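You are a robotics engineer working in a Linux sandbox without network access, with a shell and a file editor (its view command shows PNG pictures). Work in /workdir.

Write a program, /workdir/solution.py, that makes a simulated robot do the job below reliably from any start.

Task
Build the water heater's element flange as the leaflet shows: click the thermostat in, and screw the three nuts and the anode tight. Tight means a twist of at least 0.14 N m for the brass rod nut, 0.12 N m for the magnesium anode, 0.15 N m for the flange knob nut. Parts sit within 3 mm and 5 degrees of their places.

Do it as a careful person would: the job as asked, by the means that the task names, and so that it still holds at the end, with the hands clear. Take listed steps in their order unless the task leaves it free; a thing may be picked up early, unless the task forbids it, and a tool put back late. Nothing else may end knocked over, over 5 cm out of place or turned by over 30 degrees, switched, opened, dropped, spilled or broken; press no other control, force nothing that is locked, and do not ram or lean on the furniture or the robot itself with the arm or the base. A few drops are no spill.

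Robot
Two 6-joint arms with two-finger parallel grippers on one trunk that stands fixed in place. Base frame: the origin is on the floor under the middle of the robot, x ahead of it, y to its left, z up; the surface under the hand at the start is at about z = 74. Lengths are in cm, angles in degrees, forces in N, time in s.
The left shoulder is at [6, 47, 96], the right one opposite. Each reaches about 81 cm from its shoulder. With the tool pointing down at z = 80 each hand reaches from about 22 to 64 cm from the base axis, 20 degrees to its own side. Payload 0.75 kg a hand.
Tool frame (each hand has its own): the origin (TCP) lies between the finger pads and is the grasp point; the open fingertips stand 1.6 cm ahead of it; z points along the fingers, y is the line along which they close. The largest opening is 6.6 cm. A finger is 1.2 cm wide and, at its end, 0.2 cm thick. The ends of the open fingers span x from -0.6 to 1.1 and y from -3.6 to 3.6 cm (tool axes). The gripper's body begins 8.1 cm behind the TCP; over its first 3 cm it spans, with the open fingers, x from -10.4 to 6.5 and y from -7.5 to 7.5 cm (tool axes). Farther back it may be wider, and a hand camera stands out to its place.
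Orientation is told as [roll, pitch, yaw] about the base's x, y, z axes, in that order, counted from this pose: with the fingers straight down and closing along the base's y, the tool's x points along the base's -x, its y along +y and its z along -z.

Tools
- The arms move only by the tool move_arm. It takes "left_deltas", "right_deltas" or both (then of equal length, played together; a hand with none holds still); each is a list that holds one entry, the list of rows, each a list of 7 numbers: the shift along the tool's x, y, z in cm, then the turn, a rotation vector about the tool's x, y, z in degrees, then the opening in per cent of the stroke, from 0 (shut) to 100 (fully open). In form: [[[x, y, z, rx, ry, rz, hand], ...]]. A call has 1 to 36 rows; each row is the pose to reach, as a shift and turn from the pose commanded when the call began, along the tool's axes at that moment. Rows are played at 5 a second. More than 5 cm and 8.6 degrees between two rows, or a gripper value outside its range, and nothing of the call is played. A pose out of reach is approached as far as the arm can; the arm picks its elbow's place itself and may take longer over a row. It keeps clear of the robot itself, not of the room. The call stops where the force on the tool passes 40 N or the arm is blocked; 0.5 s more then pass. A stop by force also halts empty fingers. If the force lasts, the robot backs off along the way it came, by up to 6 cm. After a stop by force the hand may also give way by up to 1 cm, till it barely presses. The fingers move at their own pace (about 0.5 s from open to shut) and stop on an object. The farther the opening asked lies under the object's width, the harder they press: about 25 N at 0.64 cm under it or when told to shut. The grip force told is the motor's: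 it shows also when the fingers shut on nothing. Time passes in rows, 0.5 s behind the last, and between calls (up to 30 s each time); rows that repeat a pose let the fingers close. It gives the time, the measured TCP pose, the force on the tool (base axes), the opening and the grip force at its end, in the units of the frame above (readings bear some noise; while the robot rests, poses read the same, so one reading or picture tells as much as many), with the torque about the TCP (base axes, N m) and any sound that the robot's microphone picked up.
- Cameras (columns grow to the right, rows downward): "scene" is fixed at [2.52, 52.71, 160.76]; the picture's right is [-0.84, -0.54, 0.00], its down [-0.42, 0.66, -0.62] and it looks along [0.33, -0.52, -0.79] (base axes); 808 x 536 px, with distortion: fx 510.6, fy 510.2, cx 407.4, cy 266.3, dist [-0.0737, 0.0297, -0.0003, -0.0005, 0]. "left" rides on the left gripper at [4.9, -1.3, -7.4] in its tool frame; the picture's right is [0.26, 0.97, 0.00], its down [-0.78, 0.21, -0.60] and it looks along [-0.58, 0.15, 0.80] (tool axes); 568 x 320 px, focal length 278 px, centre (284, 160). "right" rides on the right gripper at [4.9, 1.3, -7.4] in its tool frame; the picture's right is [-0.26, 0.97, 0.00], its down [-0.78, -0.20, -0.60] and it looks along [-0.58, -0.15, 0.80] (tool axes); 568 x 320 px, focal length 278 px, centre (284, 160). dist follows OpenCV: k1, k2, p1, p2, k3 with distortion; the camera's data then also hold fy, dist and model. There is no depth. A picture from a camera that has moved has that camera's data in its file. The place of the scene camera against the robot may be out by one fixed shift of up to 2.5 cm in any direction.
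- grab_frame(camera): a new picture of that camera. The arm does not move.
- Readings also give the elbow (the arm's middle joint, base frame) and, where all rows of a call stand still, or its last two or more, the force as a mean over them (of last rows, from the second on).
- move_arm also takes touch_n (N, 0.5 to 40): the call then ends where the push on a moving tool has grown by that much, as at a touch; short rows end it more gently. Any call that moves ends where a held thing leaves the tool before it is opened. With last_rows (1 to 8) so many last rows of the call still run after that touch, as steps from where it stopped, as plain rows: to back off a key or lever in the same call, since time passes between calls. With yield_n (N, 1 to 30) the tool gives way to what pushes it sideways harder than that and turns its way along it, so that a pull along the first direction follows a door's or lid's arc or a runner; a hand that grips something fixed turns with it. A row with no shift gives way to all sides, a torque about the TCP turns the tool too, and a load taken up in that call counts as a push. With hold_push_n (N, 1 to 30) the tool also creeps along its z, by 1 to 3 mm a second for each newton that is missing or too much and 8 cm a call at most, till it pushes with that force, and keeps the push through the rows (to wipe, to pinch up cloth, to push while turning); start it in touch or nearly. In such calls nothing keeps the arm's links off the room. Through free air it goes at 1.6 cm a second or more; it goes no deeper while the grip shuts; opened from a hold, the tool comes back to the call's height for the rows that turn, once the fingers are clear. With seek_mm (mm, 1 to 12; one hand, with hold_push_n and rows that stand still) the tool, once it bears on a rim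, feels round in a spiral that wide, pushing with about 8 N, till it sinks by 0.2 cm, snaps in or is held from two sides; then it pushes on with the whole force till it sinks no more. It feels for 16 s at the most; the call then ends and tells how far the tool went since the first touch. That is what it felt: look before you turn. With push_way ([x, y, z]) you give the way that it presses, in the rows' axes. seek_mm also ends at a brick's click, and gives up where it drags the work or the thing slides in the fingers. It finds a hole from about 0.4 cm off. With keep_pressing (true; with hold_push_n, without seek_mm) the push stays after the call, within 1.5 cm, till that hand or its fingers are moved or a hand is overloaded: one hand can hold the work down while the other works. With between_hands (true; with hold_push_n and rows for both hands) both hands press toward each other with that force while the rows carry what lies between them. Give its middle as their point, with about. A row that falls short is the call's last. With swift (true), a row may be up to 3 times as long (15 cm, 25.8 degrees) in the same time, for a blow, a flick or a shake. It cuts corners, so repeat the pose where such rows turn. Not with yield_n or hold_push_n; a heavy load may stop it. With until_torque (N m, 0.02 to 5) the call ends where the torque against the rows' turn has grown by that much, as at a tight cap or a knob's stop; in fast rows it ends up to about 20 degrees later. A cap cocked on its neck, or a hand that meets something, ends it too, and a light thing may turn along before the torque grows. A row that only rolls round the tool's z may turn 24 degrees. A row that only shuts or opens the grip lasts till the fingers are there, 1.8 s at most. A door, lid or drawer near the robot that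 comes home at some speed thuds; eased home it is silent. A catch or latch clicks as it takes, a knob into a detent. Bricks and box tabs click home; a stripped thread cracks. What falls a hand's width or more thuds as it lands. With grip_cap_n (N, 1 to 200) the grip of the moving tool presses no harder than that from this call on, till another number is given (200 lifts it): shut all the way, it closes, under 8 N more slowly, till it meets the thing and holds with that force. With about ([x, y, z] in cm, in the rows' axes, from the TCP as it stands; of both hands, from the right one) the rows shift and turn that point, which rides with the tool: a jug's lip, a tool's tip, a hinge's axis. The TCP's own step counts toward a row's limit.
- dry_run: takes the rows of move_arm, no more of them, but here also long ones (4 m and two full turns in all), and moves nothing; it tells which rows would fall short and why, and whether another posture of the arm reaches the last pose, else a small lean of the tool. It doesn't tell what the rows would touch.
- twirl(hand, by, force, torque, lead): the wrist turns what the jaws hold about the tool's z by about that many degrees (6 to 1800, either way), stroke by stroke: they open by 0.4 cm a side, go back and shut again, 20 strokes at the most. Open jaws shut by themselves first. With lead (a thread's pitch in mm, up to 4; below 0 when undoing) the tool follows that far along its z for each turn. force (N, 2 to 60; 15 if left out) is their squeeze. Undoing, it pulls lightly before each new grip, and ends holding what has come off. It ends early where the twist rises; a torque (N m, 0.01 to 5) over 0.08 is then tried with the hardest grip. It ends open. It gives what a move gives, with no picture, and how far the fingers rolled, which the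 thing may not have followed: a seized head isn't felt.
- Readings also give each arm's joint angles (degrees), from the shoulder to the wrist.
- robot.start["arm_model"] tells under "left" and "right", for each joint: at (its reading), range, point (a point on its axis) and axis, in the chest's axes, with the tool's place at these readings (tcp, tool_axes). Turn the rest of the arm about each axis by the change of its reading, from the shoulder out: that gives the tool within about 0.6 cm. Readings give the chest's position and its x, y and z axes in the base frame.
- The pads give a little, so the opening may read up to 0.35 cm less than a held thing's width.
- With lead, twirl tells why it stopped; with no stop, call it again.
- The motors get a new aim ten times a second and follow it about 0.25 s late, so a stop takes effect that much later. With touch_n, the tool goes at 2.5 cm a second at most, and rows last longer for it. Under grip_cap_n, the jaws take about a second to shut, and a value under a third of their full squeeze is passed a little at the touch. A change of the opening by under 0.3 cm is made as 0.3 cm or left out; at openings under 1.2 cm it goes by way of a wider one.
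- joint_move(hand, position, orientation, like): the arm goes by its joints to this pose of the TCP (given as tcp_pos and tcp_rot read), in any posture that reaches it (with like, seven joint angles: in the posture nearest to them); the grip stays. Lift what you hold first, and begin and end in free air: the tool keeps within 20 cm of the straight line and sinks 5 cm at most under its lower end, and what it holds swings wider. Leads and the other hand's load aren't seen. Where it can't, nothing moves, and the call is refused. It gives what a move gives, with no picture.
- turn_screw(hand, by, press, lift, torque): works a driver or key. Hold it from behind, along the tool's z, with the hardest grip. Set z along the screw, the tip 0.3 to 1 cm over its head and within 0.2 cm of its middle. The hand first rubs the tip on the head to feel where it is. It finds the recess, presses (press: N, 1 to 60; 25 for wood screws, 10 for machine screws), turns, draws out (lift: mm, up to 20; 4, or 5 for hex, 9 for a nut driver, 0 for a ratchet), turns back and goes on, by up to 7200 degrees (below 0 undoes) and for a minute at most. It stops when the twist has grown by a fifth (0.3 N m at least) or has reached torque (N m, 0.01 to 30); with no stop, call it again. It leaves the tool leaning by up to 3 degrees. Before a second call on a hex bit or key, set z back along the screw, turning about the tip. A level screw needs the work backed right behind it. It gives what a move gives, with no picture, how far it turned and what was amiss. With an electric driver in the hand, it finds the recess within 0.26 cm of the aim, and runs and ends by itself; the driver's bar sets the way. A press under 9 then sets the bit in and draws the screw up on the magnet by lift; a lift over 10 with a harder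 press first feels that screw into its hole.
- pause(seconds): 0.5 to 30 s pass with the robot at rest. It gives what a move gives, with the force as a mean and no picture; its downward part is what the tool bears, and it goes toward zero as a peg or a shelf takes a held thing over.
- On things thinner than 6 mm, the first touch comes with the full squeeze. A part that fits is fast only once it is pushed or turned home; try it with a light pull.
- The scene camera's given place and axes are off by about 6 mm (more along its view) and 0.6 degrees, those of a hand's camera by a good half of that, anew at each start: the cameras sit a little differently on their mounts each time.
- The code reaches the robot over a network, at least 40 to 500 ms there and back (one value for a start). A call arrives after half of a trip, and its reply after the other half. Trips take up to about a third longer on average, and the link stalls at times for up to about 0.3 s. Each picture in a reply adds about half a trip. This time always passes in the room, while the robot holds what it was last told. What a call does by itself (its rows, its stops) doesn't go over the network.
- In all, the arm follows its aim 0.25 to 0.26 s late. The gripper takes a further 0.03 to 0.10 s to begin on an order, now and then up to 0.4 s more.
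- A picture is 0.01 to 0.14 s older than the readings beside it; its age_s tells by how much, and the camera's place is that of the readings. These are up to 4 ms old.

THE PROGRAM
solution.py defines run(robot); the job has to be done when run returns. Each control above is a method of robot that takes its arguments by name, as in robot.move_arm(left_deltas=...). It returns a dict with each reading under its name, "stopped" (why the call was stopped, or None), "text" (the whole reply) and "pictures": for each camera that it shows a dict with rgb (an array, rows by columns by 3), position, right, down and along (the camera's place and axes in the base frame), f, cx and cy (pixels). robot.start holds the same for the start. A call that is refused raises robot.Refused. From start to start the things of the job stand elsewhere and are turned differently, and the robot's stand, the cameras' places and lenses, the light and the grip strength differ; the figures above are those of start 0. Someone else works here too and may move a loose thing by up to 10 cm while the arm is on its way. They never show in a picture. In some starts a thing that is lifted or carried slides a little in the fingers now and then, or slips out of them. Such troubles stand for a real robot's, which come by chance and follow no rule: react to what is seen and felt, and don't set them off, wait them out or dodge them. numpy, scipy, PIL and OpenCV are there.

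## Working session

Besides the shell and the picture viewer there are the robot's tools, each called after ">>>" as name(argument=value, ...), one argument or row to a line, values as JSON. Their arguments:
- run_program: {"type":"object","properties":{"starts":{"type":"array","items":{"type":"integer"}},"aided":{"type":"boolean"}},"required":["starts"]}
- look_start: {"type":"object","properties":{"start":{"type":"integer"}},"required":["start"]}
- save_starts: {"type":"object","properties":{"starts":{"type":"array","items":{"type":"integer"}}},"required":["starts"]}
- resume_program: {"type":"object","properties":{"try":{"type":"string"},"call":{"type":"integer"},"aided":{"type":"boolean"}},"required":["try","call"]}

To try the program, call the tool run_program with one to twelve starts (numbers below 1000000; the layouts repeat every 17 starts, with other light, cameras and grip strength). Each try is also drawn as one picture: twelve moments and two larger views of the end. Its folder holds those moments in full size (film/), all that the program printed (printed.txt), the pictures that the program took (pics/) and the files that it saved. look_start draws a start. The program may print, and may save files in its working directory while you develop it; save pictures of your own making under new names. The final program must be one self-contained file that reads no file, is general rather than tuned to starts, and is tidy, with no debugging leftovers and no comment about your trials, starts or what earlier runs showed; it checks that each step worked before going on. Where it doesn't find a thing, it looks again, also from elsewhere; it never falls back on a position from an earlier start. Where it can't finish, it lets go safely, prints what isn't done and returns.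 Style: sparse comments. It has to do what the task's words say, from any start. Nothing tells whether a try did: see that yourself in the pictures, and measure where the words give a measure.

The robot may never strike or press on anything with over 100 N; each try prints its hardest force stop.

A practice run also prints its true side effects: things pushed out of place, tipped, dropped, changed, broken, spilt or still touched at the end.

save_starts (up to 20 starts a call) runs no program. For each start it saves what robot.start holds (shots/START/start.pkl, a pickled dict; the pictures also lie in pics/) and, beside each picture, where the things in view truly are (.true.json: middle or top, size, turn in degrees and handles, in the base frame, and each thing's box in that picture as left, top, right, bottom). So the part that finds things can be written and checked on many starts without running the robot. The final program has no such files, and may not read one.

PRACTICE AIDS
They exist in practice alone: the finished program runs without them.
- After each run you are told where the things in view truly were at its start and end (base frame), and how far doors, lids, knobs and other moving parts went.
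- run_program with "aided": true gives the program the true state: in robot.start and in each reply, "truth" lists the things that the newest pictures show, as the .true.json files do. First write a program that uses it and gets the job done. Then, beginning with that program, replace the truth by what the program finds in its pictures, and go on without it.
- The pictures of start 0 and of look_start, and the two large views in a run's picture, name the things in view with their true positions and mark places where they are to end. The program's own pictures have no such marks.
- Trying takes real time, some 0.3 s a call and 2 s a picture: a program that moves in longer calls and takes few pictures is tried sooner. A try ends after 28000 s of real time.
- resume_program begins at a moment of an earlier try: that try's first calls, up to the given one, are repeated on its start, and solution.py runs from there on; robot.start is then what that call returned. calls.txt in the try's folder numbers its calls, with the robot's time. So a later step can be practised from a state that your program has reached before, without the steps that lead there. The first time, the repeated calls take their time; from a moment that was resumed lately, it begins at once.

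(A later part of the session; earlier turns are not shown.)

```bash
cd /workdir && cat src/20_fit.py src/25_hand.py src/30_parts.py
```

```text
# ---------------------------------------------------------------- fitting models to pictures

# Colour mixes that rise toward the inside of a thing; "any" takes every edge.
TONES = {"dark": (-0.33, -0.34, -0.33), "light": (0.33, 0.34, 0.33), "red": (0.9, -1.1, 0.0),
         "blue": (-0.7, -0.3, 1.25), "brass": (0.7, 0.5, -1.6), "any": None}


class Solid:
    """An upright cylinder (r), box (r a pair) or regular prism (sides) of a model."""

    def __init__(self, x, y, z0, z1, r, tone="any", rims="top bottom side", sides=0, phase=0.0, hole=False):
        self.centre, self.z0, self.z1, self.r = vec(x, y), z0, z1, r
        self.tone, self.rims, self.hole = tone, rims.split(), hole
        self.round = np.isscalar(r) and not sides
        if np.isscalar(r):
            a = np.radians(phase) + np.arange(sides or 20) * 2 * np.pi / (sides or 20)
            self.corners = self.centre + r * np.c_[np.cos(a), np.sin(a)]
        else:
            self.corners = self.centre + vec(*r) * [(1, 1), (-1, 1), (-1, -1), (1, -1)]
        run = np.roll(self.corners, -1, 0) - self.corners
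        self.normals = unit(np.c_[run[:, 1], -run[:, 0], 0 * run[:, 0]])
        reach = (self.normals[:, :2] * self.corners).sum(1)
        self.planes = np.r_[np.c_[self.normals, 0.03 - reach], [[0, 0, 1, 0.03 - z1], [0, 0, -1, z0 + 0.03]]]

    def outline(self, eye, gap):
        """Rows of point, tangent, outward direction and rim number of the outline seen from eye."""
        if self.round:
            n = int(np.clip(2 * np.pi * self.r / gap, 10, 120))
            a = np.arange(n) * 2 * np.pi / n
            out = np.c_[np.cos(a), np.sin(a), 0 * a]
            ring = self.centre + self.r * out[:, :2]
            to_eye = eye[:2] - self.centre
            half = np.arccos(min(1.0, self.r / max(np.linalg.norm(to_eye), 1e-6)))
            a = np.arctan2(to_eye[1], to_eye[0]) + vec(-half, half) if half else vec()
            post_out = np.c_[np.cos(a), np.sin(a), 0 * a]
            posts = self.centre + self.r * post_out[:, :2]
        else:
            ring, out = [], []
            for a, b, normal in zip(self.corners, np.roll(self.corners, -1, 0), self.normals):
                n = max(1, int(np.linalg.norm(b - a) / gap))
                ring += list(a + (b - a) * (np.arange(n)[:, None] + 1) / (n + 1))
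                out += [normal] * n
            ring, out = np.array(ring), np.array(out)
            facing = ((eye[:2] - self.corners) * self.normals[:, :2]).sum(1) > 0
            edge = facing != np.roll(facing, 1)
            posts, post_out = self.corners[edge], unit(self.normals + np.roll(self.normals, 1, 0))[edge]
        front = ((eye[:2] - ring) * out[:, :2]).sum(1) > 0
        along = np.cross(UP, out)
        parts = [np.zeros((0, 10))]
        for number, name, z, up in ((0, "top", self.z1, 1), (1, "bottom", self.z0, -1)):
            face_seen = (eye[2] - z) * up > 0
            if self.hole:
                use, outward = np.full(len(ring), face_seen), out
            else:
                use, outward = front != face_seen, out + up * UP
                if name == "top" and "face" in self.rims and face_seen:
                    use, outward = use | front, out
            if name in self.rims:
                parts.append(np.c_[ring, np.full(len(ring), z), along, outward, np.full(len(ring), number)][use])
        if "side" in self.rims and not self.hole:
            n = max(1, int((self.z1 - self.z0) / gap))
            z = self.z0 + (self.z1 - self.z0) * (np.arange(n) + 1) / (n + 1)
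            for post, outward in zip(posts, post_out):
                parts.append(np.c_[np.tile(post, (n, 1)), z, np.tile(np.r_[UP, outward, 2], (n, 1))])
        return np.concatenate(parts)


def crossed(planes, eye, points):
    """Which sight lines from eye to points pass through the convex body with these planes."""
    a = planes[:, :3] @ eye + planes[:, 3]
    slope = (points - eye) @ planes[:, :3].T
    t = -a / np.where(np.abs(slope) < 1e-9, 1e-9, slope)
    enter = np.where(slope <= -1e-9, t, 0).max(1)
    leave = np.where(slope > -1e-9, t, 1).min(1)
    return np.maximum(enter, 0) < np.minimum(leave, 1)


class Node:
    """A camera or thing whose pose is refined; with a parent it rides on that node."""

    def __init__(self, pose, sigma=None, parent=None, solids=(), screens=()):
        self.local, self.parent, self.solids = pose, parent, solids
        self.prior = pose
        self.info = self.cov = None
        if sigma is not None:
            sigma = np.asarray(sigma, float)
            self.info = np.linalg.inv(sigma) if sigma.ndim == 2 else np.diag(sigma ** -2.0)
        self.screens = [s.planes for s in solids if not s.hole] + list(screens)

    @property
    def pose(self):
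        return self.parent.pose @ self.local if self.parent else self.local

    @property
    def chain(self):
        return ([self] if self.info is not None else []) + (self.parent.chain if self.parent else [])

    def local_of(self, pose):
        return self.parent.pose.inv @ pose if self.parent else pose

    def nudge(self, step):
        self.local = self.local_of(self.pose.nudged(step))

    def strain(self):
        return (self.parent.pose @ self.prior if self.parent else self.prior).step_to(self.pose)


def camera_pose(picture):
    axes = np.c_[picture["right"], picture["down"], picture["along"]]
    return Pose(picture["position"], Rotation.from_matrix(axes).as_matrix())


class View:
    def __init__(self, picture, node):
        self.node, self.rgb, self.screens = node, np.asarray(picture["rgb"]), []
        self.focal = vec(picture["f"], picture.get("fy", picture["f"]))
        self.middle = vec(picture["cx"], picture["cy"]) - 0.5
        self.dist = np.asarray(picture.get("dist", np.zeros(5)), float)
        self.size = vec(*self.rgb.shape[1::-1])
        smooth = cv2.GaussianBlur(self.rgb.astype(np.float32), (0, 0), 0.7)
        self.smooth = smooth * (130.0 / max(np.percentile(smooth[::4, ::4, 1], 70), 40.0))

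    def project(self, points):
        c = self.node.pose.inv(points)
        u = c[..., :2] / np.maximum(c[..., 2:], 0.05)
        r2 = np.minimum((u ** 2).sum(-1, keepdims=True), 2.0)
        return u * (1 + self.dist[0] * r2 + self.dist[1] * r2 ** 2) * self.focal + self.middle

    def ray(self, pixels):
        u = d = (np.asarray(pixels, float) - self.middle) / self.focal
        for _ in range(5):
            r2 = (u ** 2).sum(-1, keepdims=True)
            u = d / (1 + self.dist[0] * r2 + self.dist[1] * r2 ** 2)
        return unit(np.concatenate([u, np.ones_like(u[..., :1])], -1)) @ self.node.pose.R.T

    def on_level(self, pixels, z):
        ray, eye = self.ray(pixels), self.node.pose.p
        return eye + ray * (z - eye[2]) / np.minimum(ray[..., 2:], -0.02)

    def sample(self, pixels, image=None):
        flat = pixels.reshape(len(pixels), -1, 2).astype(np.float32)
        values = cv2.remap(self.smooth if image is None else image, flat, None, cv2.INTER_LINEAR,
                           borderMode=cv2.BORDER_REPLICATE)
        return values.reshape(pixels.shape[:-1] + values.shape[2:])

    def sees(self, points, nodes, border=4):
        pixels, pose = self.project(points), self.node.pose
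        seen = ((pixels > border) & (pixels < self.size - 1 - border)).all(1) & (pose.inv(points)[:, 2] > 1)
        for node in nodes:
            if node.screens and seen.any():
                back = node.pose.inv
                eye, local = back(pose.p), back(points[seen])
                seen[seen] = ~np.any([crossed(planes, eye, local) for planes in node.screens], 0)
        return seen


class Edges:
    """The model edges that one view should show."""

    def __init__(self, view, things, screens, spacing=4.0):
        eye, rows = view.node.pose.p, [np.zeros((0, 13))]
        for i, thing in enumerate(things):
            pose = thing.pose
            local_eye = pose.inv(eye)
            for j, solid in enumerate(thing.solids):
                if solid.rims:
                    far = np.linalg.norm(local_eye - np.r_[solid.centre, np.clip(local_eye[2], solid.z0, solid.z1)])
                    o = solid.outline(local_eye, max(far, 6.0) * spacing / view.focal[0])
                    labels = np.tile([i, j, list(TONES).index(solid.tone)], (len(o), 1))
                    rows.append(np.c_[pose(o[:, :3]), o[:, 3:6] @ pose.R.T, o[:, 6:9] @ pose.R.T, o[:, 9], labels])
        rows = np.concatenate(rows)
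        rows = rows[view.sees(rows[:, :3], [*things, *screens, *view.screens])]
        self.view, self.things, self.points, self.outward = view, things, rows[:, :3], rows[:, 6:9]
        self.rim, self.thing, self.solid, self.tone = rows[:, 9:].T.astype(int)
        self.pixels = view.project(self.points)
        self.along = unit(view.project(self.points + 0.01 * rows[:, 3:6]) - self.pixels)
        normal = self.along[:, ::-1] * [1, -1]
        side = ((view.project(self.points + 0.01 * self.outward) - self.pixels) * normal).sum(1)
        self.normal = normal * np.where(side < 0, -1, 1)[:, None]

    def response(self, drop):
        """Edge strength from the fall in colour toward the outside, per sample and its tone."""
        strength = np.linalg.norm(drop, axis=-1) * 0.58
        for number, mix in enumerate(TONES.values()):
            if mix:
                strength[self.tone == number] = drop[self.tone == number] @ np.float32(mix)
        return strength

    def match(self, reach):
        """Finds the best edge within reach pixels along each normal."""
        self.offset = self.strength = np.zeros(len(self.pixels))
        if not len(self.pixels):
            return self
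        s = np.arange(-reach - 1.5, reach + 1.75, 0.5)
        line = self.pixels[:, None] + self.normal[:, None] * s[:, None]
        profile = sum(self.view.sample(line + self.along[:, None] * t) for t in (-1.3, 0, 1.3)) / 3
        r, s = self.response(profile[:, :-2] - profile[:, 2:]), s[1:-1]
        peak = (r[:, 1:-1] >= r[:, :-2]) & (r[:, 1:-1] > r[:, 2:]) & (r[:, 1:-1] > 0)
        value = np.where(peak, r[:, 1:-1] / (np.abs(r[:, 1:-1]) + 6) * np.exp(-(s[1:-1] / (reach + 0.5)) ** 2), 0)
        k, i = value.argmax(1) + 1, np.arange(len(r))
        a, b, c = r[i, k - 1], r[i, k], r[i, k + 1]
        self.offset = s[k] + 0.5 * np.clip(0.5 * (c - a) / np.maximum(2 * b - a - c, 1e-6), -0.5, 0.5)
        self.strength = np.where(value.max(1) > 0, b * b / (b * b + 16), 0)
        return self

    def jacobian(self, nodes):
        """How each sample moves along its normal with the shift and turn of each node."""
        grad = np.stack([((self.view.project(self.points + 0.002 * e) - self.pixels) * self.normal).sum(1) / 0.002
                         for e in np.eye(3)], 1)
        J = np.zeros((len(grad), 6 * len(nodes)))
        for k, node in enumerate(nodes):
            sign = vec(*[node in thing.chain for thing in self.things])[self.thing] - (node in self.view.node.chain)
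            lever = np.radians(np.cross(self.points - node.pose.p, grad))
            J[:, 6 * k:6 * k + 6] = np.c_[grad, lever] * sign[:, None]
        return J

    def support(self, *things):
        """Count and share of the things' samples that lie on an edge."""
        mine = np.isin(self.thing, [self.things.index(thing) for thing in things])
        hits = (self.strength * (np.abs(self.offset) < 1.1))[mine].sum()
        return hits, hits / max(mine.sum(), 1)

    def best_shift(self, reach, rolls=(0,), mask=None):
        """The shift and roll of the samples in the picture that puts most of them on edges."""
        view, use = self.view, np.ones(len(self.pixels), bool) if mask is None else mask
        if use.sum() < 6:
            return np.zeros(2), 0.0, 0.0
        soft = cv2.GaussianBlur(view.smooth, (0, 0), 1.0)
        gx, gy = cv2.Sobel(soft, -1, 1, 0, scale=0.125), cv2.Sobel(soft, -1, 0, 1, scale=0.125)
        steps = np.arange(-reach, reach + 0.1, 2.0 if reach > 14 else 1.0)
        shifts = np.stack(np.meshgrid(steps, steps), -1).reshape(-1, 2)
        centre, best = self.pixels[use].mean(0), (-1.0, None, None)
        for roll in rolls:
            spin = rot_z(roll)[:2, :2]
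            at = ((self.pixels - centre) @ spin.T + centre)[:, None] + shifts
            normal = (self.normal @ spin.T).astype(np.float32)[:, None, None]
            dx, dy = view.sample(at, gx), view.sample(at, gy)
            r = self.response(-dx * normal[..., 0] - dy * normal[..., 1])
            r = np.maximum(r - 0.6 * np.linalg.norm(dx * normal[..., 1] - dy * normal[..., 0], axis=-1), 0)
            score = (r / (r + 3))[use].mean(0) * (1 - 0.15 * (shifts ** 2).sum(1) / reach ** 2)
            if score.max() > best[0]:
                best = (score.max(), shifts[score.argmax()], roll)
        return best[1], best[2], best[0]


def swing_camera(view, things, screens, reach, rolls=(0,)):
    """Turns the camera so that the things' outlines fall roughly on their edges."""
    edges = Edges(view, things, screens, 7.0)
    shift, roll, score = edges.best_shift(reach, rolls)
    if score:
        centre = edges.pixels.mean(0)
        goal = (edges.pixels - centre) @ rot_z(roll)[:2, :2].T + centre + shift
        swing = Rotation.align_vectors(view.ray(edges.pixels), view.ray(goal))[0]
        view.node.nudge(np.r_[0, 0, 0, swing.as_rotvec(degrees=True)])
    return score


def refine(views, things, screens=(), reaches=(6, 4, 3, 2, 2)):
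    """Moves all free nodes till the outlines lie on the pictures' edges; gives the last matches."""
    nodes = list(dict.fromkeys(n for owner in [v.node for v in views] + list(things) for n in owner.chain))
    for reach in reaches:
        found = [Edges(view, things, screens).match(reach) for view in views]
        J = np.concatenate([e.jacobian(nodes) for e in found])
        offset, strength = np.concatenate([e.offset for e in found]), np.concatenate([e.strength for e in found])
        prior = np.zeros((J.shape[1],) * 2)
        for k, node in enumerate(nodes):
            prior[6 * k:6 * k + 6, 6 * k:6 * k + 6] = node.info
        pull, step = prior @ np.concatenate([node.strain() for node in nodes]), np.zeros(J.shape[1])
        for scale in vec(0.8, 0.5, 0.35, 0.25, 0.25) * reach:
            weight = 0.7 * strength / (1 + ((offset - J @ step) / scale) ** 2) ** 2
            H = J.T @ (J * weight[:, None]) + prior
            step = np.linalg.solve(H, J.T @ (weight * offset) - pull)
        cov = np.linalg.inv(H)
        for k in sorted(range(len(nodes)), key=lambda k: -len(nodes[k].chain)):
            nodes[k].nudge(step[6 * k:6 * k + 6])
            nodes[k].cov = cov[6 * k:6 * k + 6, 6 * k:6 * k + 6]
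    return [Edges(view, things, screens).match(2) for view in views]


# ---------------------------------------------------------------- the shape of the hand

# Cross sections of a finger in the tool frame: z, then its span in x and in y from the opening.
FINGER = np.array([(1.7, -0.2, 0.8, 0.0, 0.2), (-1.3, -1.25, 1.4, 0.25, 1.5), (-3.2, -1.9, 2.2, 0.4, 2.3),
                   (-5.6, -2.8, 2.9, 0.5, 2.7), (-8.0, -2.2, 2.2, 0.0, 2.7)])
BODY_BOXES = (((-2.2, 2.2), (-7.5, 7.5), (-10.6, -8.1)), ((-10.4, -2), (-2.2, 2.2), (-14.5, -9.3)),
              ((-3.5, 3), (-3.2, 3.2), (-24, -10)))


class FingerEdge:
    """A straight edge of a finger; it stands in for a solid when the camera is fitted to its hand."""
    tone, rims, hole, centre, z0, z1 = "dark", ["top"], True, vec(0, 0), 0, 0

    def __init__(self, a, b, outward):
        self.a, self.b, self.outward = a, b, outward

    def outline(self, eye, gap):
        n = int(np.linalg.norm(self.b - self.a) / gap)
        points = self.a + (self.b - self.a) * np.linspace(0.15, 0.85, n)[:, None]
        return np.c_[points, np.tile(np.r_[unit(self.b - self.a), self.outward, 0], (n, 1))]


def finger_edges(opening):
    edges = []
    for flip in (vec(1, 1, 1), vec(1, -1, 1)):
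        a, b = vec(-0.21, opening / 2 + 0.03, 1.625) * flip, vec(0.79, opening / 2 + 0.07, 1.71) * flip
        edges += [FingerEdge(a, b, UP), FingerEdge(a, a + vec(-1.05, 0.285, -3) * flip, vec(-1, -1, 0) * flip),
                  FingerEdge(b, b + vec(0.47, 1.19, -2.5) * flip, vec(1, 1, 0) * flip)]
    return edges


def finger_corners(sections, opening, side):
    return [(x, side * (opening / 2 + y), z) for z, x0, x1, y0, y1 in sections for x in (x0, x1) for y in (y0, y1)]


def hand_screens(opening):
    """Convex pieces of the hand that block a camera's sight."""
    pieces = [finger_corners(FINGER[k:k + 2], opening, side) for k in range(3) for side in (1, -1)]
    pieces += [list(itertools.product(*box)) for box in BODY_BOXES]
    return [np.unique(ConvexHull(p).equations.round(4), axis=0) - [0, 0, 0, 0.1] for p in pieces]


def hand_balls(opening, sign):
    """Balls (x, y, z, radius) that fill the hand, fine at the fingertips."""
    balls = []
    for z in (1.6, 1.1, 0.6, 0.0, -0.7, -1.5, -2.4, -3.4, -4.5, -5.6, -7.0):
        x0, x1, y0, y1 = (np.interp(-z, -FINGER[:, 0], column) for column in FINGER.T[1:])
        r = (y1 - y0) / 2
        for x in np.linspace(x0 + 0.8 * r, x1 - 0.8 * r, 3 if z > -1 else 4):
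            balls += [(x, side * (opening / 2 + y0 + r), z, r) for side in (1, -1)]
    balls += [(x, y, -9.3, 1.5) for x in (-1.0, 1.0) for y in np.linspace(-6.4, 6.4, 8)]
    balls += [(-2.3, y, -9.6, 1.3) for y in np.linspace(-4.4, 4.4, 6)]
    balls += [(x, y, z, 1.4) for x, z in ((-4.8, -12.3), (-7.4, -11.9), (-9.3, -11), (-9.7, -12.6), (-7.5, -13.4)) for y in (-0.9, 0.9)]
    balls += [(-0.3, 0, z, 3.2) for z in np.arange(-12, -23, -2.5)]
    return np.array(balls + [(5.8, 1.5 * sign, -8.6, 1.4), (3.6, 1.2 * sign, -9, 0.8)])


def fit_mount(arm, pictures):
    """Finds where the camera truly sits from the open fingers in its pictures."""
    camera = Node(arm.mount, [0.3, 0.3, 0.6, 0.3, 0.3, 0.3])
    views = [View(picture, camera) for picture in pictures]
    for view in views:
        view.smooth = np.clip(view.smooth, 30, 70) * 2
    hand = Node(Pose(), solids=finger_edges(arm.opening))
    found = refine(views, [hand], reaches=(22, 16, 10, 6, 4, 3, 2))
    if np.mean([edges.support(hand)[1] for edges in found]) > 0.5:
        arm.mount = camera.pose
    else:
        arm.spread[12:15] = 0.4


# ---------------------------------------------------------------- the parts

# The frame of the work has its origin under the middle of the carrier, on the board.
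BOARD_HEIGHT, TABLE = 74.9, -0.9
ROD, SOCKET, BOSS, STUDS = vec(0, 1.2), vec(-3.4, -2.0), vec(1.2, -3.1), (vec(0, 7), vec(0, -7))
PEDESTAL_TOP, ROD_TOP, SHOULDER_TOP, STUD_TOP, BLOCK_HEIGHT = 3.6, 17.8, 3.5, 5.4, 2.6


def post(x, y, r, z0, z1, ring=0.0):
    return (x, y, 0, 0, ring, r, z0, z1)


def slab(x0, x1, y0, y1, z0, z1):
    return ((x0 + x1) / 2, (y0 + y1) / 2, (x1 - x0) / 2, (y1 - y0) / 2, 0, 0, z0, z1)


def bulk_gap(bulk, balls):
    """Distance of each ball from the nearest of some posts, rings and slabs."""
    d = np.abs(balls[:, None, :2] - bulk[:, :2]) - bulk[:, 2:4]
    a = np.linalg.norm(np.maximum(d, 0), axis=-1) + np.minimum(d.max(-1), 0)
    a = np.where(bulk[:, 4] > 0, np.abs(a - bulk[:, 4]), a) - bulk[:, 5]
    b = np.maximum(bulk[:, 6] - balls[:, 2:3], balls[:, 2:3] - bulk[:, 7])
    return (np.hypot(np.maximum(a, 0), np.maximum(b, 0)) + np.minimum(np.maximum(a, b), 0)).min(1) - balls[:, 3]


FACE = "top bottom side face"
# For each kind: the solids whose edges show, and the bulk that takes up room.
SHAPES = {
    "carrier": ([Solid(0, 0, 0, 0.76, (6, 9), "dark"), Solid(*ROD, 1, 3.4, 2.41, "light", FACE),
                 Solid(*ROD, 3.6, 17.6, 0.276, "any", "top side"),
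                 *[Solid(*s, 1, 3.5, 0.8, "any", "side", 6) for s in STUDS],
                 *[Solid(*s, 3.5, 5.2, 0.27, "any", "top side") for s in STUDS],
                 Solid(*SOCKET, 1, 1.48, (1.3, 1.59), "light", "top face"),
                 Solid(*SOCKET, 1, 1.48, (0.99, 1.3), "dark", "top", hole=True)],
                [slab(-6, 6, -9, 9, 0, 1), post(*ROD, 2.45, 1, PEDESTAL_TOP), post(*ROD, 0.3, 1, ROD_TOP),
                 post(*SOCKET, 2, 1, 1.5), *[post(*s, 0.8, 1, 3.5) for s in STUDS],
                 *[post(*s, 0.3, 1, STUD_TOP) for s in STUDS]]),
    "block": ([Solid(0, 0, 0.1, 2.45, 2.3), Solid(0, 0, 0, BLOCK_HEIGHT, 0.4, "dark", "top bottom", hole=True)],
              [post(0, 0, 2.3, 0, BLOCK_HEIGHT)]),
    "nut": ([Solid(0, 0, 0.25, 1.33, 1.17, "brass"), Solid(0, 0, 0, 1.4, 0.31, "dark", "top bottom", hole=True)],
            [post(0, 0, 1.25, 0, 1.4)]),
    "knob": ([Solid(0, 0, 0.3, 2.3, 1.22, "red"), Solid(0, 0, 0, 2.4, 0.42, "dark", "top", hole=True)],
             [post(0, 0, 1.3, 0, 2.4)]),
    "thermostat": ([Solid(0, 0, 0, 2.15, (0.98, 1.28), "red"), Solid(0, 0, 2.2, 12.4, 0.24, "red", "top side")],
                   [slab(-1, 1, -1.3, 1.3, 0, 2.2), post(0, 0, 0.25, 2.2, 12.5)]),
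    "tray": ([Solid(0, 0, 0, 0.63, (1.74, 2.03), "any", FACE)], [slab(-1.75, 1.75, -2.05, 2.05, 0, 0.65)]),
    "flange": ([Solid(0, 0, 0.05, 0.25, 8.17, "blue"), Solid(0, 0, 0.3, 1.18, 4.53, "any", "top face"),
                Solid(*ROD, 1.2, 15.3, 2.64, "any", "top side"), Solid(*SOCKET, 1.2, 10.8, 0.54, "any", "side"),
                Solid(*BOSS, 1.2, 2.3, 0.815, "light", "top face", 6), Solid(*BOSS, 1.2, 2.3, 0.41, "dark", "top", hole=True),
                *[Solid(*s, 0, 0.25, 0.45, "any", "top", hole=True) for s in STUDS]],
               [post(0, 0, 8.15, 0, 0.25), post(0, 0, 4.6, 0, 1.2), post(*ROD, 2.65, 0, 15.6), post(*SOCKET, 0.55, 0, 11.4),
                post(*BOSS, 0.82, 0, 2.3)]),
    "gasket": ([Solid(0, 0, 0, 1.2, 5.58, "dark")], [post(0, 0, 0.47, 0, 1.2, ring=5.13)]),
    "anode": ([Solid(0, 0, 1.5, 18.4, 1.05)], [post(0, 0, 1.05, 0, 18.5)]),
    "cup": ([Solid(0, 0, 0, 4.4, 2.39, "red")], [post(0, 0, 0.6, 0, 4.5, ring=1.8)]),
}


class Part(Node):
    def __init__(self, kind, pose):
        solids, bulk = SHAPES[kind]
        super().__init__(pose, solids=solids)
        self.kind, self.bulk = kind, np.array(bulk, float)
        self.seated = self.datum = False
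        self.height = self.bulk[:, 7].max()
        self.radius = (np.linalg.norm(np.abs(self.bulk[:, :2]) + self.bulk[:, 2:4], axis=1) + self.bulk[:, 4:6].sum(1)).max()

    def put(self, pose, parent=None):
        self.parent = parent
        self.local = self.prior = self.local_of(pose)

    @property
    def middle(self):
        return self.pose([0, 0, self.height / 2])

    def gap(self, balls):
        gaps = np.full(len(balls), 9.0)
        near = np.linalg.norm(balls[:, :3] - self.middle, axis=1) < np.hypot(self.radius, self.height / 2) + 4 + balls[:, 3]
        gaps[near] = bulk_gap(self.bulk, np.c_[self.pose.inv(balls[near, :3]), balls[near, 3]])
        return gaps

    def balls(self):
        """Points on its skin, as balls in its own frame."""
        balls = []
        for x, y, hx, hy, ring, r, z0, z1 in self.bulk:
            reach = np.hypot(hx, hy) + ring + r
            a = np.linspace(0, 2 * np.pi, int(6 + 3 * reach), endpoint=False)
            for z in np.linspace(z0, z1, int(2 + (z1 - z0) / 3)):
                balls.append(np.c_[x + reach * np.cos(a), y + reach * np.sin(a), 0 * a + z, 0 * a])
        return np.concatenate(balls)
```

```bash
cd /workdir && cat src/40_cell.py src/50_grasp.py
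```

```text
# ---------------------------------------------------------------- the work cell

REST = vec(-10, -40, 135, 0, 80, 0)
CLEAR_SIGHT = vec(-0.69, -0.12, 0.71)  # from the right camera, just past the fingertips


def moved(balls, pose):
    return np.c_[pose(balls[:, :3]), balls[:, 3]]


class Cell:
    """Both arms and all that stands round them: moves clear of things and looks at them."""

    def __init__(self, robot):
        self.robot, self.arms = robot, [Arm(robot, side) for side in SIDES]
        self.carrier = Part("carrier", Pose())
        self.carrier.seated = self.carrier.datum = True
        self.parts = [self.carrier]
        self.random = np.random.default_rng(0)
        for arm in self.arms:
            fit_mount(arm, [robot.start["pictures"][arm.side]])
        # One Kalman filter holds the errors of both arms and the carrier's shift and turn.
        self.errors = np.zeros(39)
        self.doubt = np.diag(np.r_[self.arms[0].spread, self.arms[1].spread, 2.5, 2.5, 2] ** 2)
        self.set_origin(Pose([48, 0, BOARD_HEIGHT]))

    def calibrate(self, errors):
        base = self.origin.nudged(np.r_[errors[36:38], 0, 0, 0, errors[38]])
        for arm, own in zip(self.arms, (errors[:18], errors[18:36])):
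            arm.base = base
            arm.calibrate(own)

    def loosen(self, shift):
        """The carrier stands free and may have crept."""
        self.doubt[36:, 36:] += np.diag(vec(shift, shift, 6 * shift) ** 2)

    def set_origin(self, origin):
        self.origin = origin
        self.calibrate(self.errors)
        front = origin.inv([0, 0, 0])[0]
        board, table = slab(-21, 15, -45, 45, -9, 0), slab(-30, 60, -80, 80, -9, TABLE)
        platform = slab(front - 40, front + 17.7, -70, 70, 2.5, 8.5)
        leaflet = [slab(17.5 + 0.3 * z, 40, -32, 32, z, z + 6) for z in range(-1, 26, 6)]
        walls = [slab(-60, 60, 66, 80, -9, 90), slab(-60, 60, -80, -66, -9, 90)]
        self.ground, self.room = np.array([board, table]), np.array([board, table, platform, *leaflet, *walls])

    def other(self, arm):
        return self.arms[arm is self.arms[0]]

    def arm_balls(self, arm, q, hand):
        _, elbow, wrist, tool = arm.links(q + arm.errors[:6])
        limbs = np.r_[np.linspace(elbow / 3, elbow, 4), np.linspace(elbow, wrist, 8)[1:]]
        return moved(np.r_[moved(hand, tool), np.c_[limbs, np.full(len(limbs), 3.6)]], arm.stand)

    def gaps(self, arm, path, opening=None, ignore=(), loaded=True):
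        """For each joint position, the distance of each ball of the arm (and its load) from the things."""
        hand = hand_balls(arm.grip if opening is None else opening, arm.sign)
        if loaded and arm.held:
            hand = np.r_[moved(arm.held.balls(), arm.held.local), hand]
        balls = np.concatenate([self.arm_balls(arm, q, hand) for q in path])
        gaps = bulk_gap(self.room, balls)
        for part in self.parts:
            if part is not arm.held and part not in ignore:
                gaps = np.minimum(gaps, part.gap(balls))
        return gaps.reshape(len(path), -1)

    def apart(self, arm, path, theirs=None):
        """For each joint position, the distance from the other arm at all of its positions."""
        other = self.other(arm)
        hand, their_hand = hand_balls(FULL_OPENING, arm.sign)[::2], hand_balls(FULL_OPENING, other.sign)[::2]
        mine = np.concatenate([self.arm_balls(arm, q, hand) for q in path])
        theirs = np.concatenate([self.arm_balls(other, q, their_hand) for q in theirs or [other.aim]])
        return ((cdist(mine[:, :3], theirs[:, :3]) - theirs[:, 3]).min(1) - mine[:, 3]).reshape(len(path), -1).min(1) - 2

    def leg_gap(self, arm, a, b):
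        """The least gap on the way from a to b, beyond the gap that its ends allow."""
        n = int(np.abs(b - a).max() / 2.2) + 3
        path = np.linspace(a, b, n)
        gaps = np.c_[self.gaps(arm, path), self.apart(arm, path)]
        ends = np.minimum(gaps[0] + 0.3 * np.arange(n)[:, None], gaps[-1] + 0.3 * np.arange(n)[::-1, None])
        return (gaps - np.minimum(0.8 * ends - 0.1, 2.0)).min()

    def route(self, arm, goal):
        """Corners of a way to a joint position, over or round whatever is there."""
        def detours(q):
            tool = arm.tool_at(q)
            poses = [tool.shifted(h * UP - back * tool.R[:, 2]) for h, back in ((5, 0), (2, 6), (12, 0), (12, 7), (22, 2), (24, 9))]
            found = [np.clip(arm.solve(pose), JOINT_LOW, JOINT_HIGH) for pose in poses]
            return [q] + [v for v in found if np.abs(v - q).max() < 75 and self.gaps(arm, [v]).min() > 1.5]

        if self.leg_gap(arm, arm.aim, goal) >= 0:
            return [goal]
        outs = [v for v in detours(arm.aim) if self.leg_gap(arm, arm.aim, v) >= 0]
        ins = [v for v in detours(goal) if self.leg_gap(arm, v, goal) >= 0]
        middles = [[], *[[v] for v in (REST, (REST + goal) / 2 - [0, 15, 0, 0, 0, 0], REST + [35, 0, -20, 0, 10, 0])]]
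        routes = [[arm.aim, a, *m, b, goal] for a in outs for b in ins for m in middles[:1 if arm.held else 4]]
        routes.sort(key=lambda r: np.linalg.norm(np.diff(r, axis=0) * [1, 1, 1, 0.3, 0.3, 0.2], axis=1).sum())
        for route in routes:
            if all(self.leg_gap(arm, a, b) >= 0 for a, b in zip(route[1:-2], route[2:-1])):
                return [q for a, b in zip(route[:-2], route[1:-1]) if np.abs(b - a).max() > 0.01 for q in (b, b)] + [goal]

    def make_way(self, arm, path):
        other = self.other(arm)
        if not other.held and self.apart(arm, path).min() < 1.5:
            self.travel(other, REST)

    def travel(self, arm, goal, grip=None):
        other = self.other(arm)
        if goal is not REST:
            self.make_way(arm, [goal])
        route = self.route(arm, goal)
        if route is None and goal is not REST and not other.held:
            self.travel(other, REST)
            route = self.route(arm, goal)
        if route is None:
            raise Trouble(f"no free way for the {arm.side} arm")
        if np.abs(goal - arm.aim).max() > 0.01:
            arm.play(route, pace=2.5 if arm.held else 3.5)
        if grip not in (None, arm.grip):
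            arm.squeeze(grip)

    def view_pose(self, arm, point, heading, tilt, distance):
        R = tool_turn(heading, tilt)
        return Pose(point - R @ (unit(CLEAR_SIGHT * [1, arm.sign, 1]) * distance + arm.eye.p), R)

    def hand_node(self, arm):
        return Node(arm.tool, screens=hand_screens(arm.opening))

    def snap(self, arm):
        """A picture with its camera placed by the arm's model."""
        picture = self.robot.grab_frame(camera=arm.side)["pictures"][arm.side]
        arm.read_camera(picture)
        view = View(picture, Node(arm.tool @ arm.eye))
        view.arm, view.q, view.opening = arm, arm.q, arm.opening
        view.others = [self.hand_node(self.other(arm))]
        view.hand = Node(arm.eye.inv, parent=view.node, screens=hand_screens(arm.opening))
        return view

    def screens(self, view, things):
        return [part for part in self.parts if part not in things] + [view.hand] + view.others

    def camera_model(self, view):
        """Pose of the view's camera by the arm's model, and its change with each of the arm's errors."""
        arm, J = view.arm, np.zeros((6, 39))
        pose = arm.tool_at(view.q) @ arm.eye
        for k in [*(np.arange(18) + 18 * self.arms.index(arm)), 36, 37, 38]:
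            self.calibrate(self.errors + 0.01 * np.eye(39)[k])
            J[:, k] = pose.step_to(arm.tool_at(view.q) @ arm.eye) / 0.01
        self.calibrate(self.errors)
        return pose, J

    def learn_from(self, view, reach=0):
        """Fits the camera to the seated parts and takes the result into the arm's model."""
        pose, J = self.camera_model(view)
        spread = J @ self.doubt @ J.T + np.diag(vec(0.035, 0.035, 0.035, 0.1, 0.1, 0.1) ** 2)
        node, things = view.node, [part for part in self.parts if part.datum]
        screens = self.screens(view, things)
        node.local, node.prior, node.info = pose, pose, np.linalg.inv(spread)
        if reach:
            swing_camera(view, things, screens, reach, (-4, 0, 4))
        edges = refine([view], things, screens, (10, 8, 6, 4, 3, 2) if reach else (5, 3, 2, 2))[0]
        hits, share = edges.support(*things)
        miss = pose.step_to(node.pose)
        locked = hits > 20 and share > 0.55 and miss @ node.info @ miss < 60
        if locked:
            gain = self.doubt @ J.T @ node.info
            self.doubt = self.doubt - gain @ (spread - node.cov) @ gain.T
            self.errors = self.errors + gain @ miss
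            self.calibrate(self.errors)
        else:
            node.local = pose
        node.info = None
        view.score = hits, share, miss
        return locked

    def look(self, arm):
        view = self.snap(arm)
        self.learn_from(view)
        view.screens = [view.hand] + view.others
        return view

    def fit(self, part, views, sigma, reaches=(10, 7, 5, 3, 2)):
        """Moves the part onto its outline in the views; gives count and share of the edges found."""
        lever = np.eye(6)
        if part.parent:
            lever[:3, 3:] = np.radians(np.cross(part.pose.p - part.parent.tool(PAD), np.eye(3)))
        part.put(part.pose, part.parent)
        part.info = np.linalg.inv(lever @ np.diag(np.square(sigma)) @ lever.T)
        found = refine(views, [part], [other for other in self.parts if other is not part], reaches)
        part.info = None
        hits = sum(edges.support(part)[0] for edges in found)
        self.found = found
        return hits, hits / max(1, sum(len(edges.pixels) for edges in found))

    def in_sight(self, arm, q, points, ignore=()):
        """The share of the points that the arm's camera would see from q."""
        eye, hidden = (arm.tool_at(q) @ arm.eye).p, np.zeros(len(points), bool)
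        for node in [part for part in self.parts if part not in ignore] + [self.hand_node(self.other(arm))]:
            back = node.pose.inv
            hidden |= np.any([crossed(planes, back(eye), back(points)) for planes in node.screens], 0)
        return 1 - hidden.mean()

    def find_view(self, arm, part, point, heading, tilt, distance, theirs=None):
        """Joint position nearest to the wished view from which the point of the part shows."""
        wishes = itertools.product((0, 12, -12, 25, -25, 40, -40, 60, -60), (0, 8, -8, 16, -16, 25, -25, 35), (0, 2.5, 5, 9, 14))
        marks = point + np.r_[np.eye(3), -np.eye(3)] * 0.6
        for dh, dt, dd in sorted(wishes, key=lambda w: abs(w[0]) / 12 + abs(w[1]) / 12 + w[2] / 2.5):
            q = arm.solve(self.view_pose(arm, point, heading + dh, tilt + dt, distance + dd))
            if (arm.slack(q) > 0 and self.gaps(arm, [q], FULL_OPENING).min() > 1.5
                    and (not theirs or self.apart(arm, [q], theirs)[0] > 1.6) and self.in_sight(arm, q, marks, [part]) > 0.6):
                return q
        raise Trouble(f"the {arm.side} camera cannot get a view of the {part.kind}")


# ---------------------------------------------------------------- choosing grips

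PAD = vec(0.3, 0, 1.0)  # the spot of the finger that is set on a part
HEADINGS = range(-180, 180, 10)
# For each kind: its width, the heights to hold it at and the tilts of the tool, the best first.
HOLDS = {"thermostat": (2.6, [1.8], (36, 30, 43, 50, 56)), "block": (4.6, [1.35], (42, 35, 48, 53, 26, 15, 5)),
         "nut": (2.45, [1.15], (40, 32, 48, 55, 22, 10)), "knob": (2.55, [1.7, 2.2], (42, 34, 50, 57, 24, 10)),
         "flange": (5.3, [13.6], (75, 68, 82, 60, 50)), "gasket": (0.95, [1.35], (42, 48, 53, 35, 25)),
         "anode": (2.1, [17.2], (40, 48, 32, 56, 24))}
KEYED = ("thermostat", "flange")


class Grip:
    """A way to hold a part: the tool's pose in the part's frame, and the part's width there."""

    def __init__(self, heading, tilt, spot, width, cost):
        R = tool_turn(heading, tilt)
        self.pose = Pose(spot - R @ PAD, R)
        self.heading, self.tilt, self.width, self.cost = heading, tilt, width, cost
        self.opening = min(FULL_OPENING, width + (1.1 if width < 1.5 else 1.5))


def grips(part):
    """Families of grips that differ in their heading alone."""
    width, heights, tilts = HOLDS[part.kind]
    axis, asides = ROD if part.kind == "flange" else vec(0, 0), (5.12, -5.12) if part.kind == "gasket" else (0,)
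    for (i, height), (j, tilt), aside in itertools.product(enumerate(heights), enumerate(tilts), asides):
        headings, widths = ((0, 90, 180, -90), (2.6, 2, 2.6, 2)) if part.kind == "thermostat" else (HEADINGS, [width] * 36)
        costs = 0.06 * i + 0.03 * j + 0.12 * np.abs(np.sin(np.radians(headings))) * (part.kind == "flange")
        yield [Grip(h, tilt, rot_z(h) @ [0, aside, height] + [*axis, 0], w, c) for h, w, c in zip(headings, widths, costs)]


def backed(tool):
    return tool.shifted(0.8 * UP - 3.5 * tool.R[:, 2])


def roominess(cell, arm, part, poses, opening):
    """About 1 where the hand has room and reach to spare at all the poses, below 0 where it has none."""
    path = np.array([arm.solve(pose) for pose in poses])
    slack = arm.slack(path)
    if slack < 0 or np.abs(np.diff(path, axis=0)).max(initial=0) > 60:
        return -1.0
    gaps = cell.gaps(arm, path, opening, [part], loaded=False)
    hand = hand_balls(opening, arm.sign)
    wanted = np.full(gaps.shape[1], 1.5)
    wanted[:len(hand)] = np.clip(0.15 + 0.11 * (np.linalg.norm(hand[:, :3] - [0, 0, 1.7], axis=1) - opening / 2), 0.25, 1.2)
    return min((gaps / wanted).min() * 1.3 - 0.3, 0.5 + slack / 30, 1.0) - np.abs(path[0, 3::2]).sum() / 1500


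def ratings(cell, arm, part, pose, family, rise):
    """How well each grip serves to lift the part from a pose or to lower it there."""
    scores = []
    for grip in family:
        tool = pose @ grip.pose
        poses = [backed(tool), tool, tool.shifted(rise / 2 * UP), tool.shifted(rise * UP)]
        scores.append(roominess(cell, arm, part, poses, grip.opening) - grip.cost)
    return np.array(scores)


class Plan:
    """The best arm and grip to take a part from one pose and lower it by rise to another."""

    def __init__(self, cell, part, start, goal, rise):
        self.score, self.part = -1.0, part
        for arm, family in itertools.product(cell.arms, grips(part)):
            if 1 - family[0].cost <= self.score:
                continue
            takes = ratings(cell, arm, part, start, family, lift_of(part))
            if takes.max() <= self.score:
                continue
            puts = ratings(cell, arm, part, goal, family, rise)
            i = j = np.minimum(takes, puts).argmax()
            if part.kind not in KEYED:
                i, j = takes.argmax(), puts.argmax()
            if min(takes[i], puts[j]) > self.score:
                self.score, self.arm, self.grip = min(takes[i], puts[j]), arm, family[i]
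                self.goal = goal @ Pose(R=rot_z(family[j].heading - family[i].heading))


def lift_of(part):
    return 6.5 if part.kind == "anode" else 3.0
```

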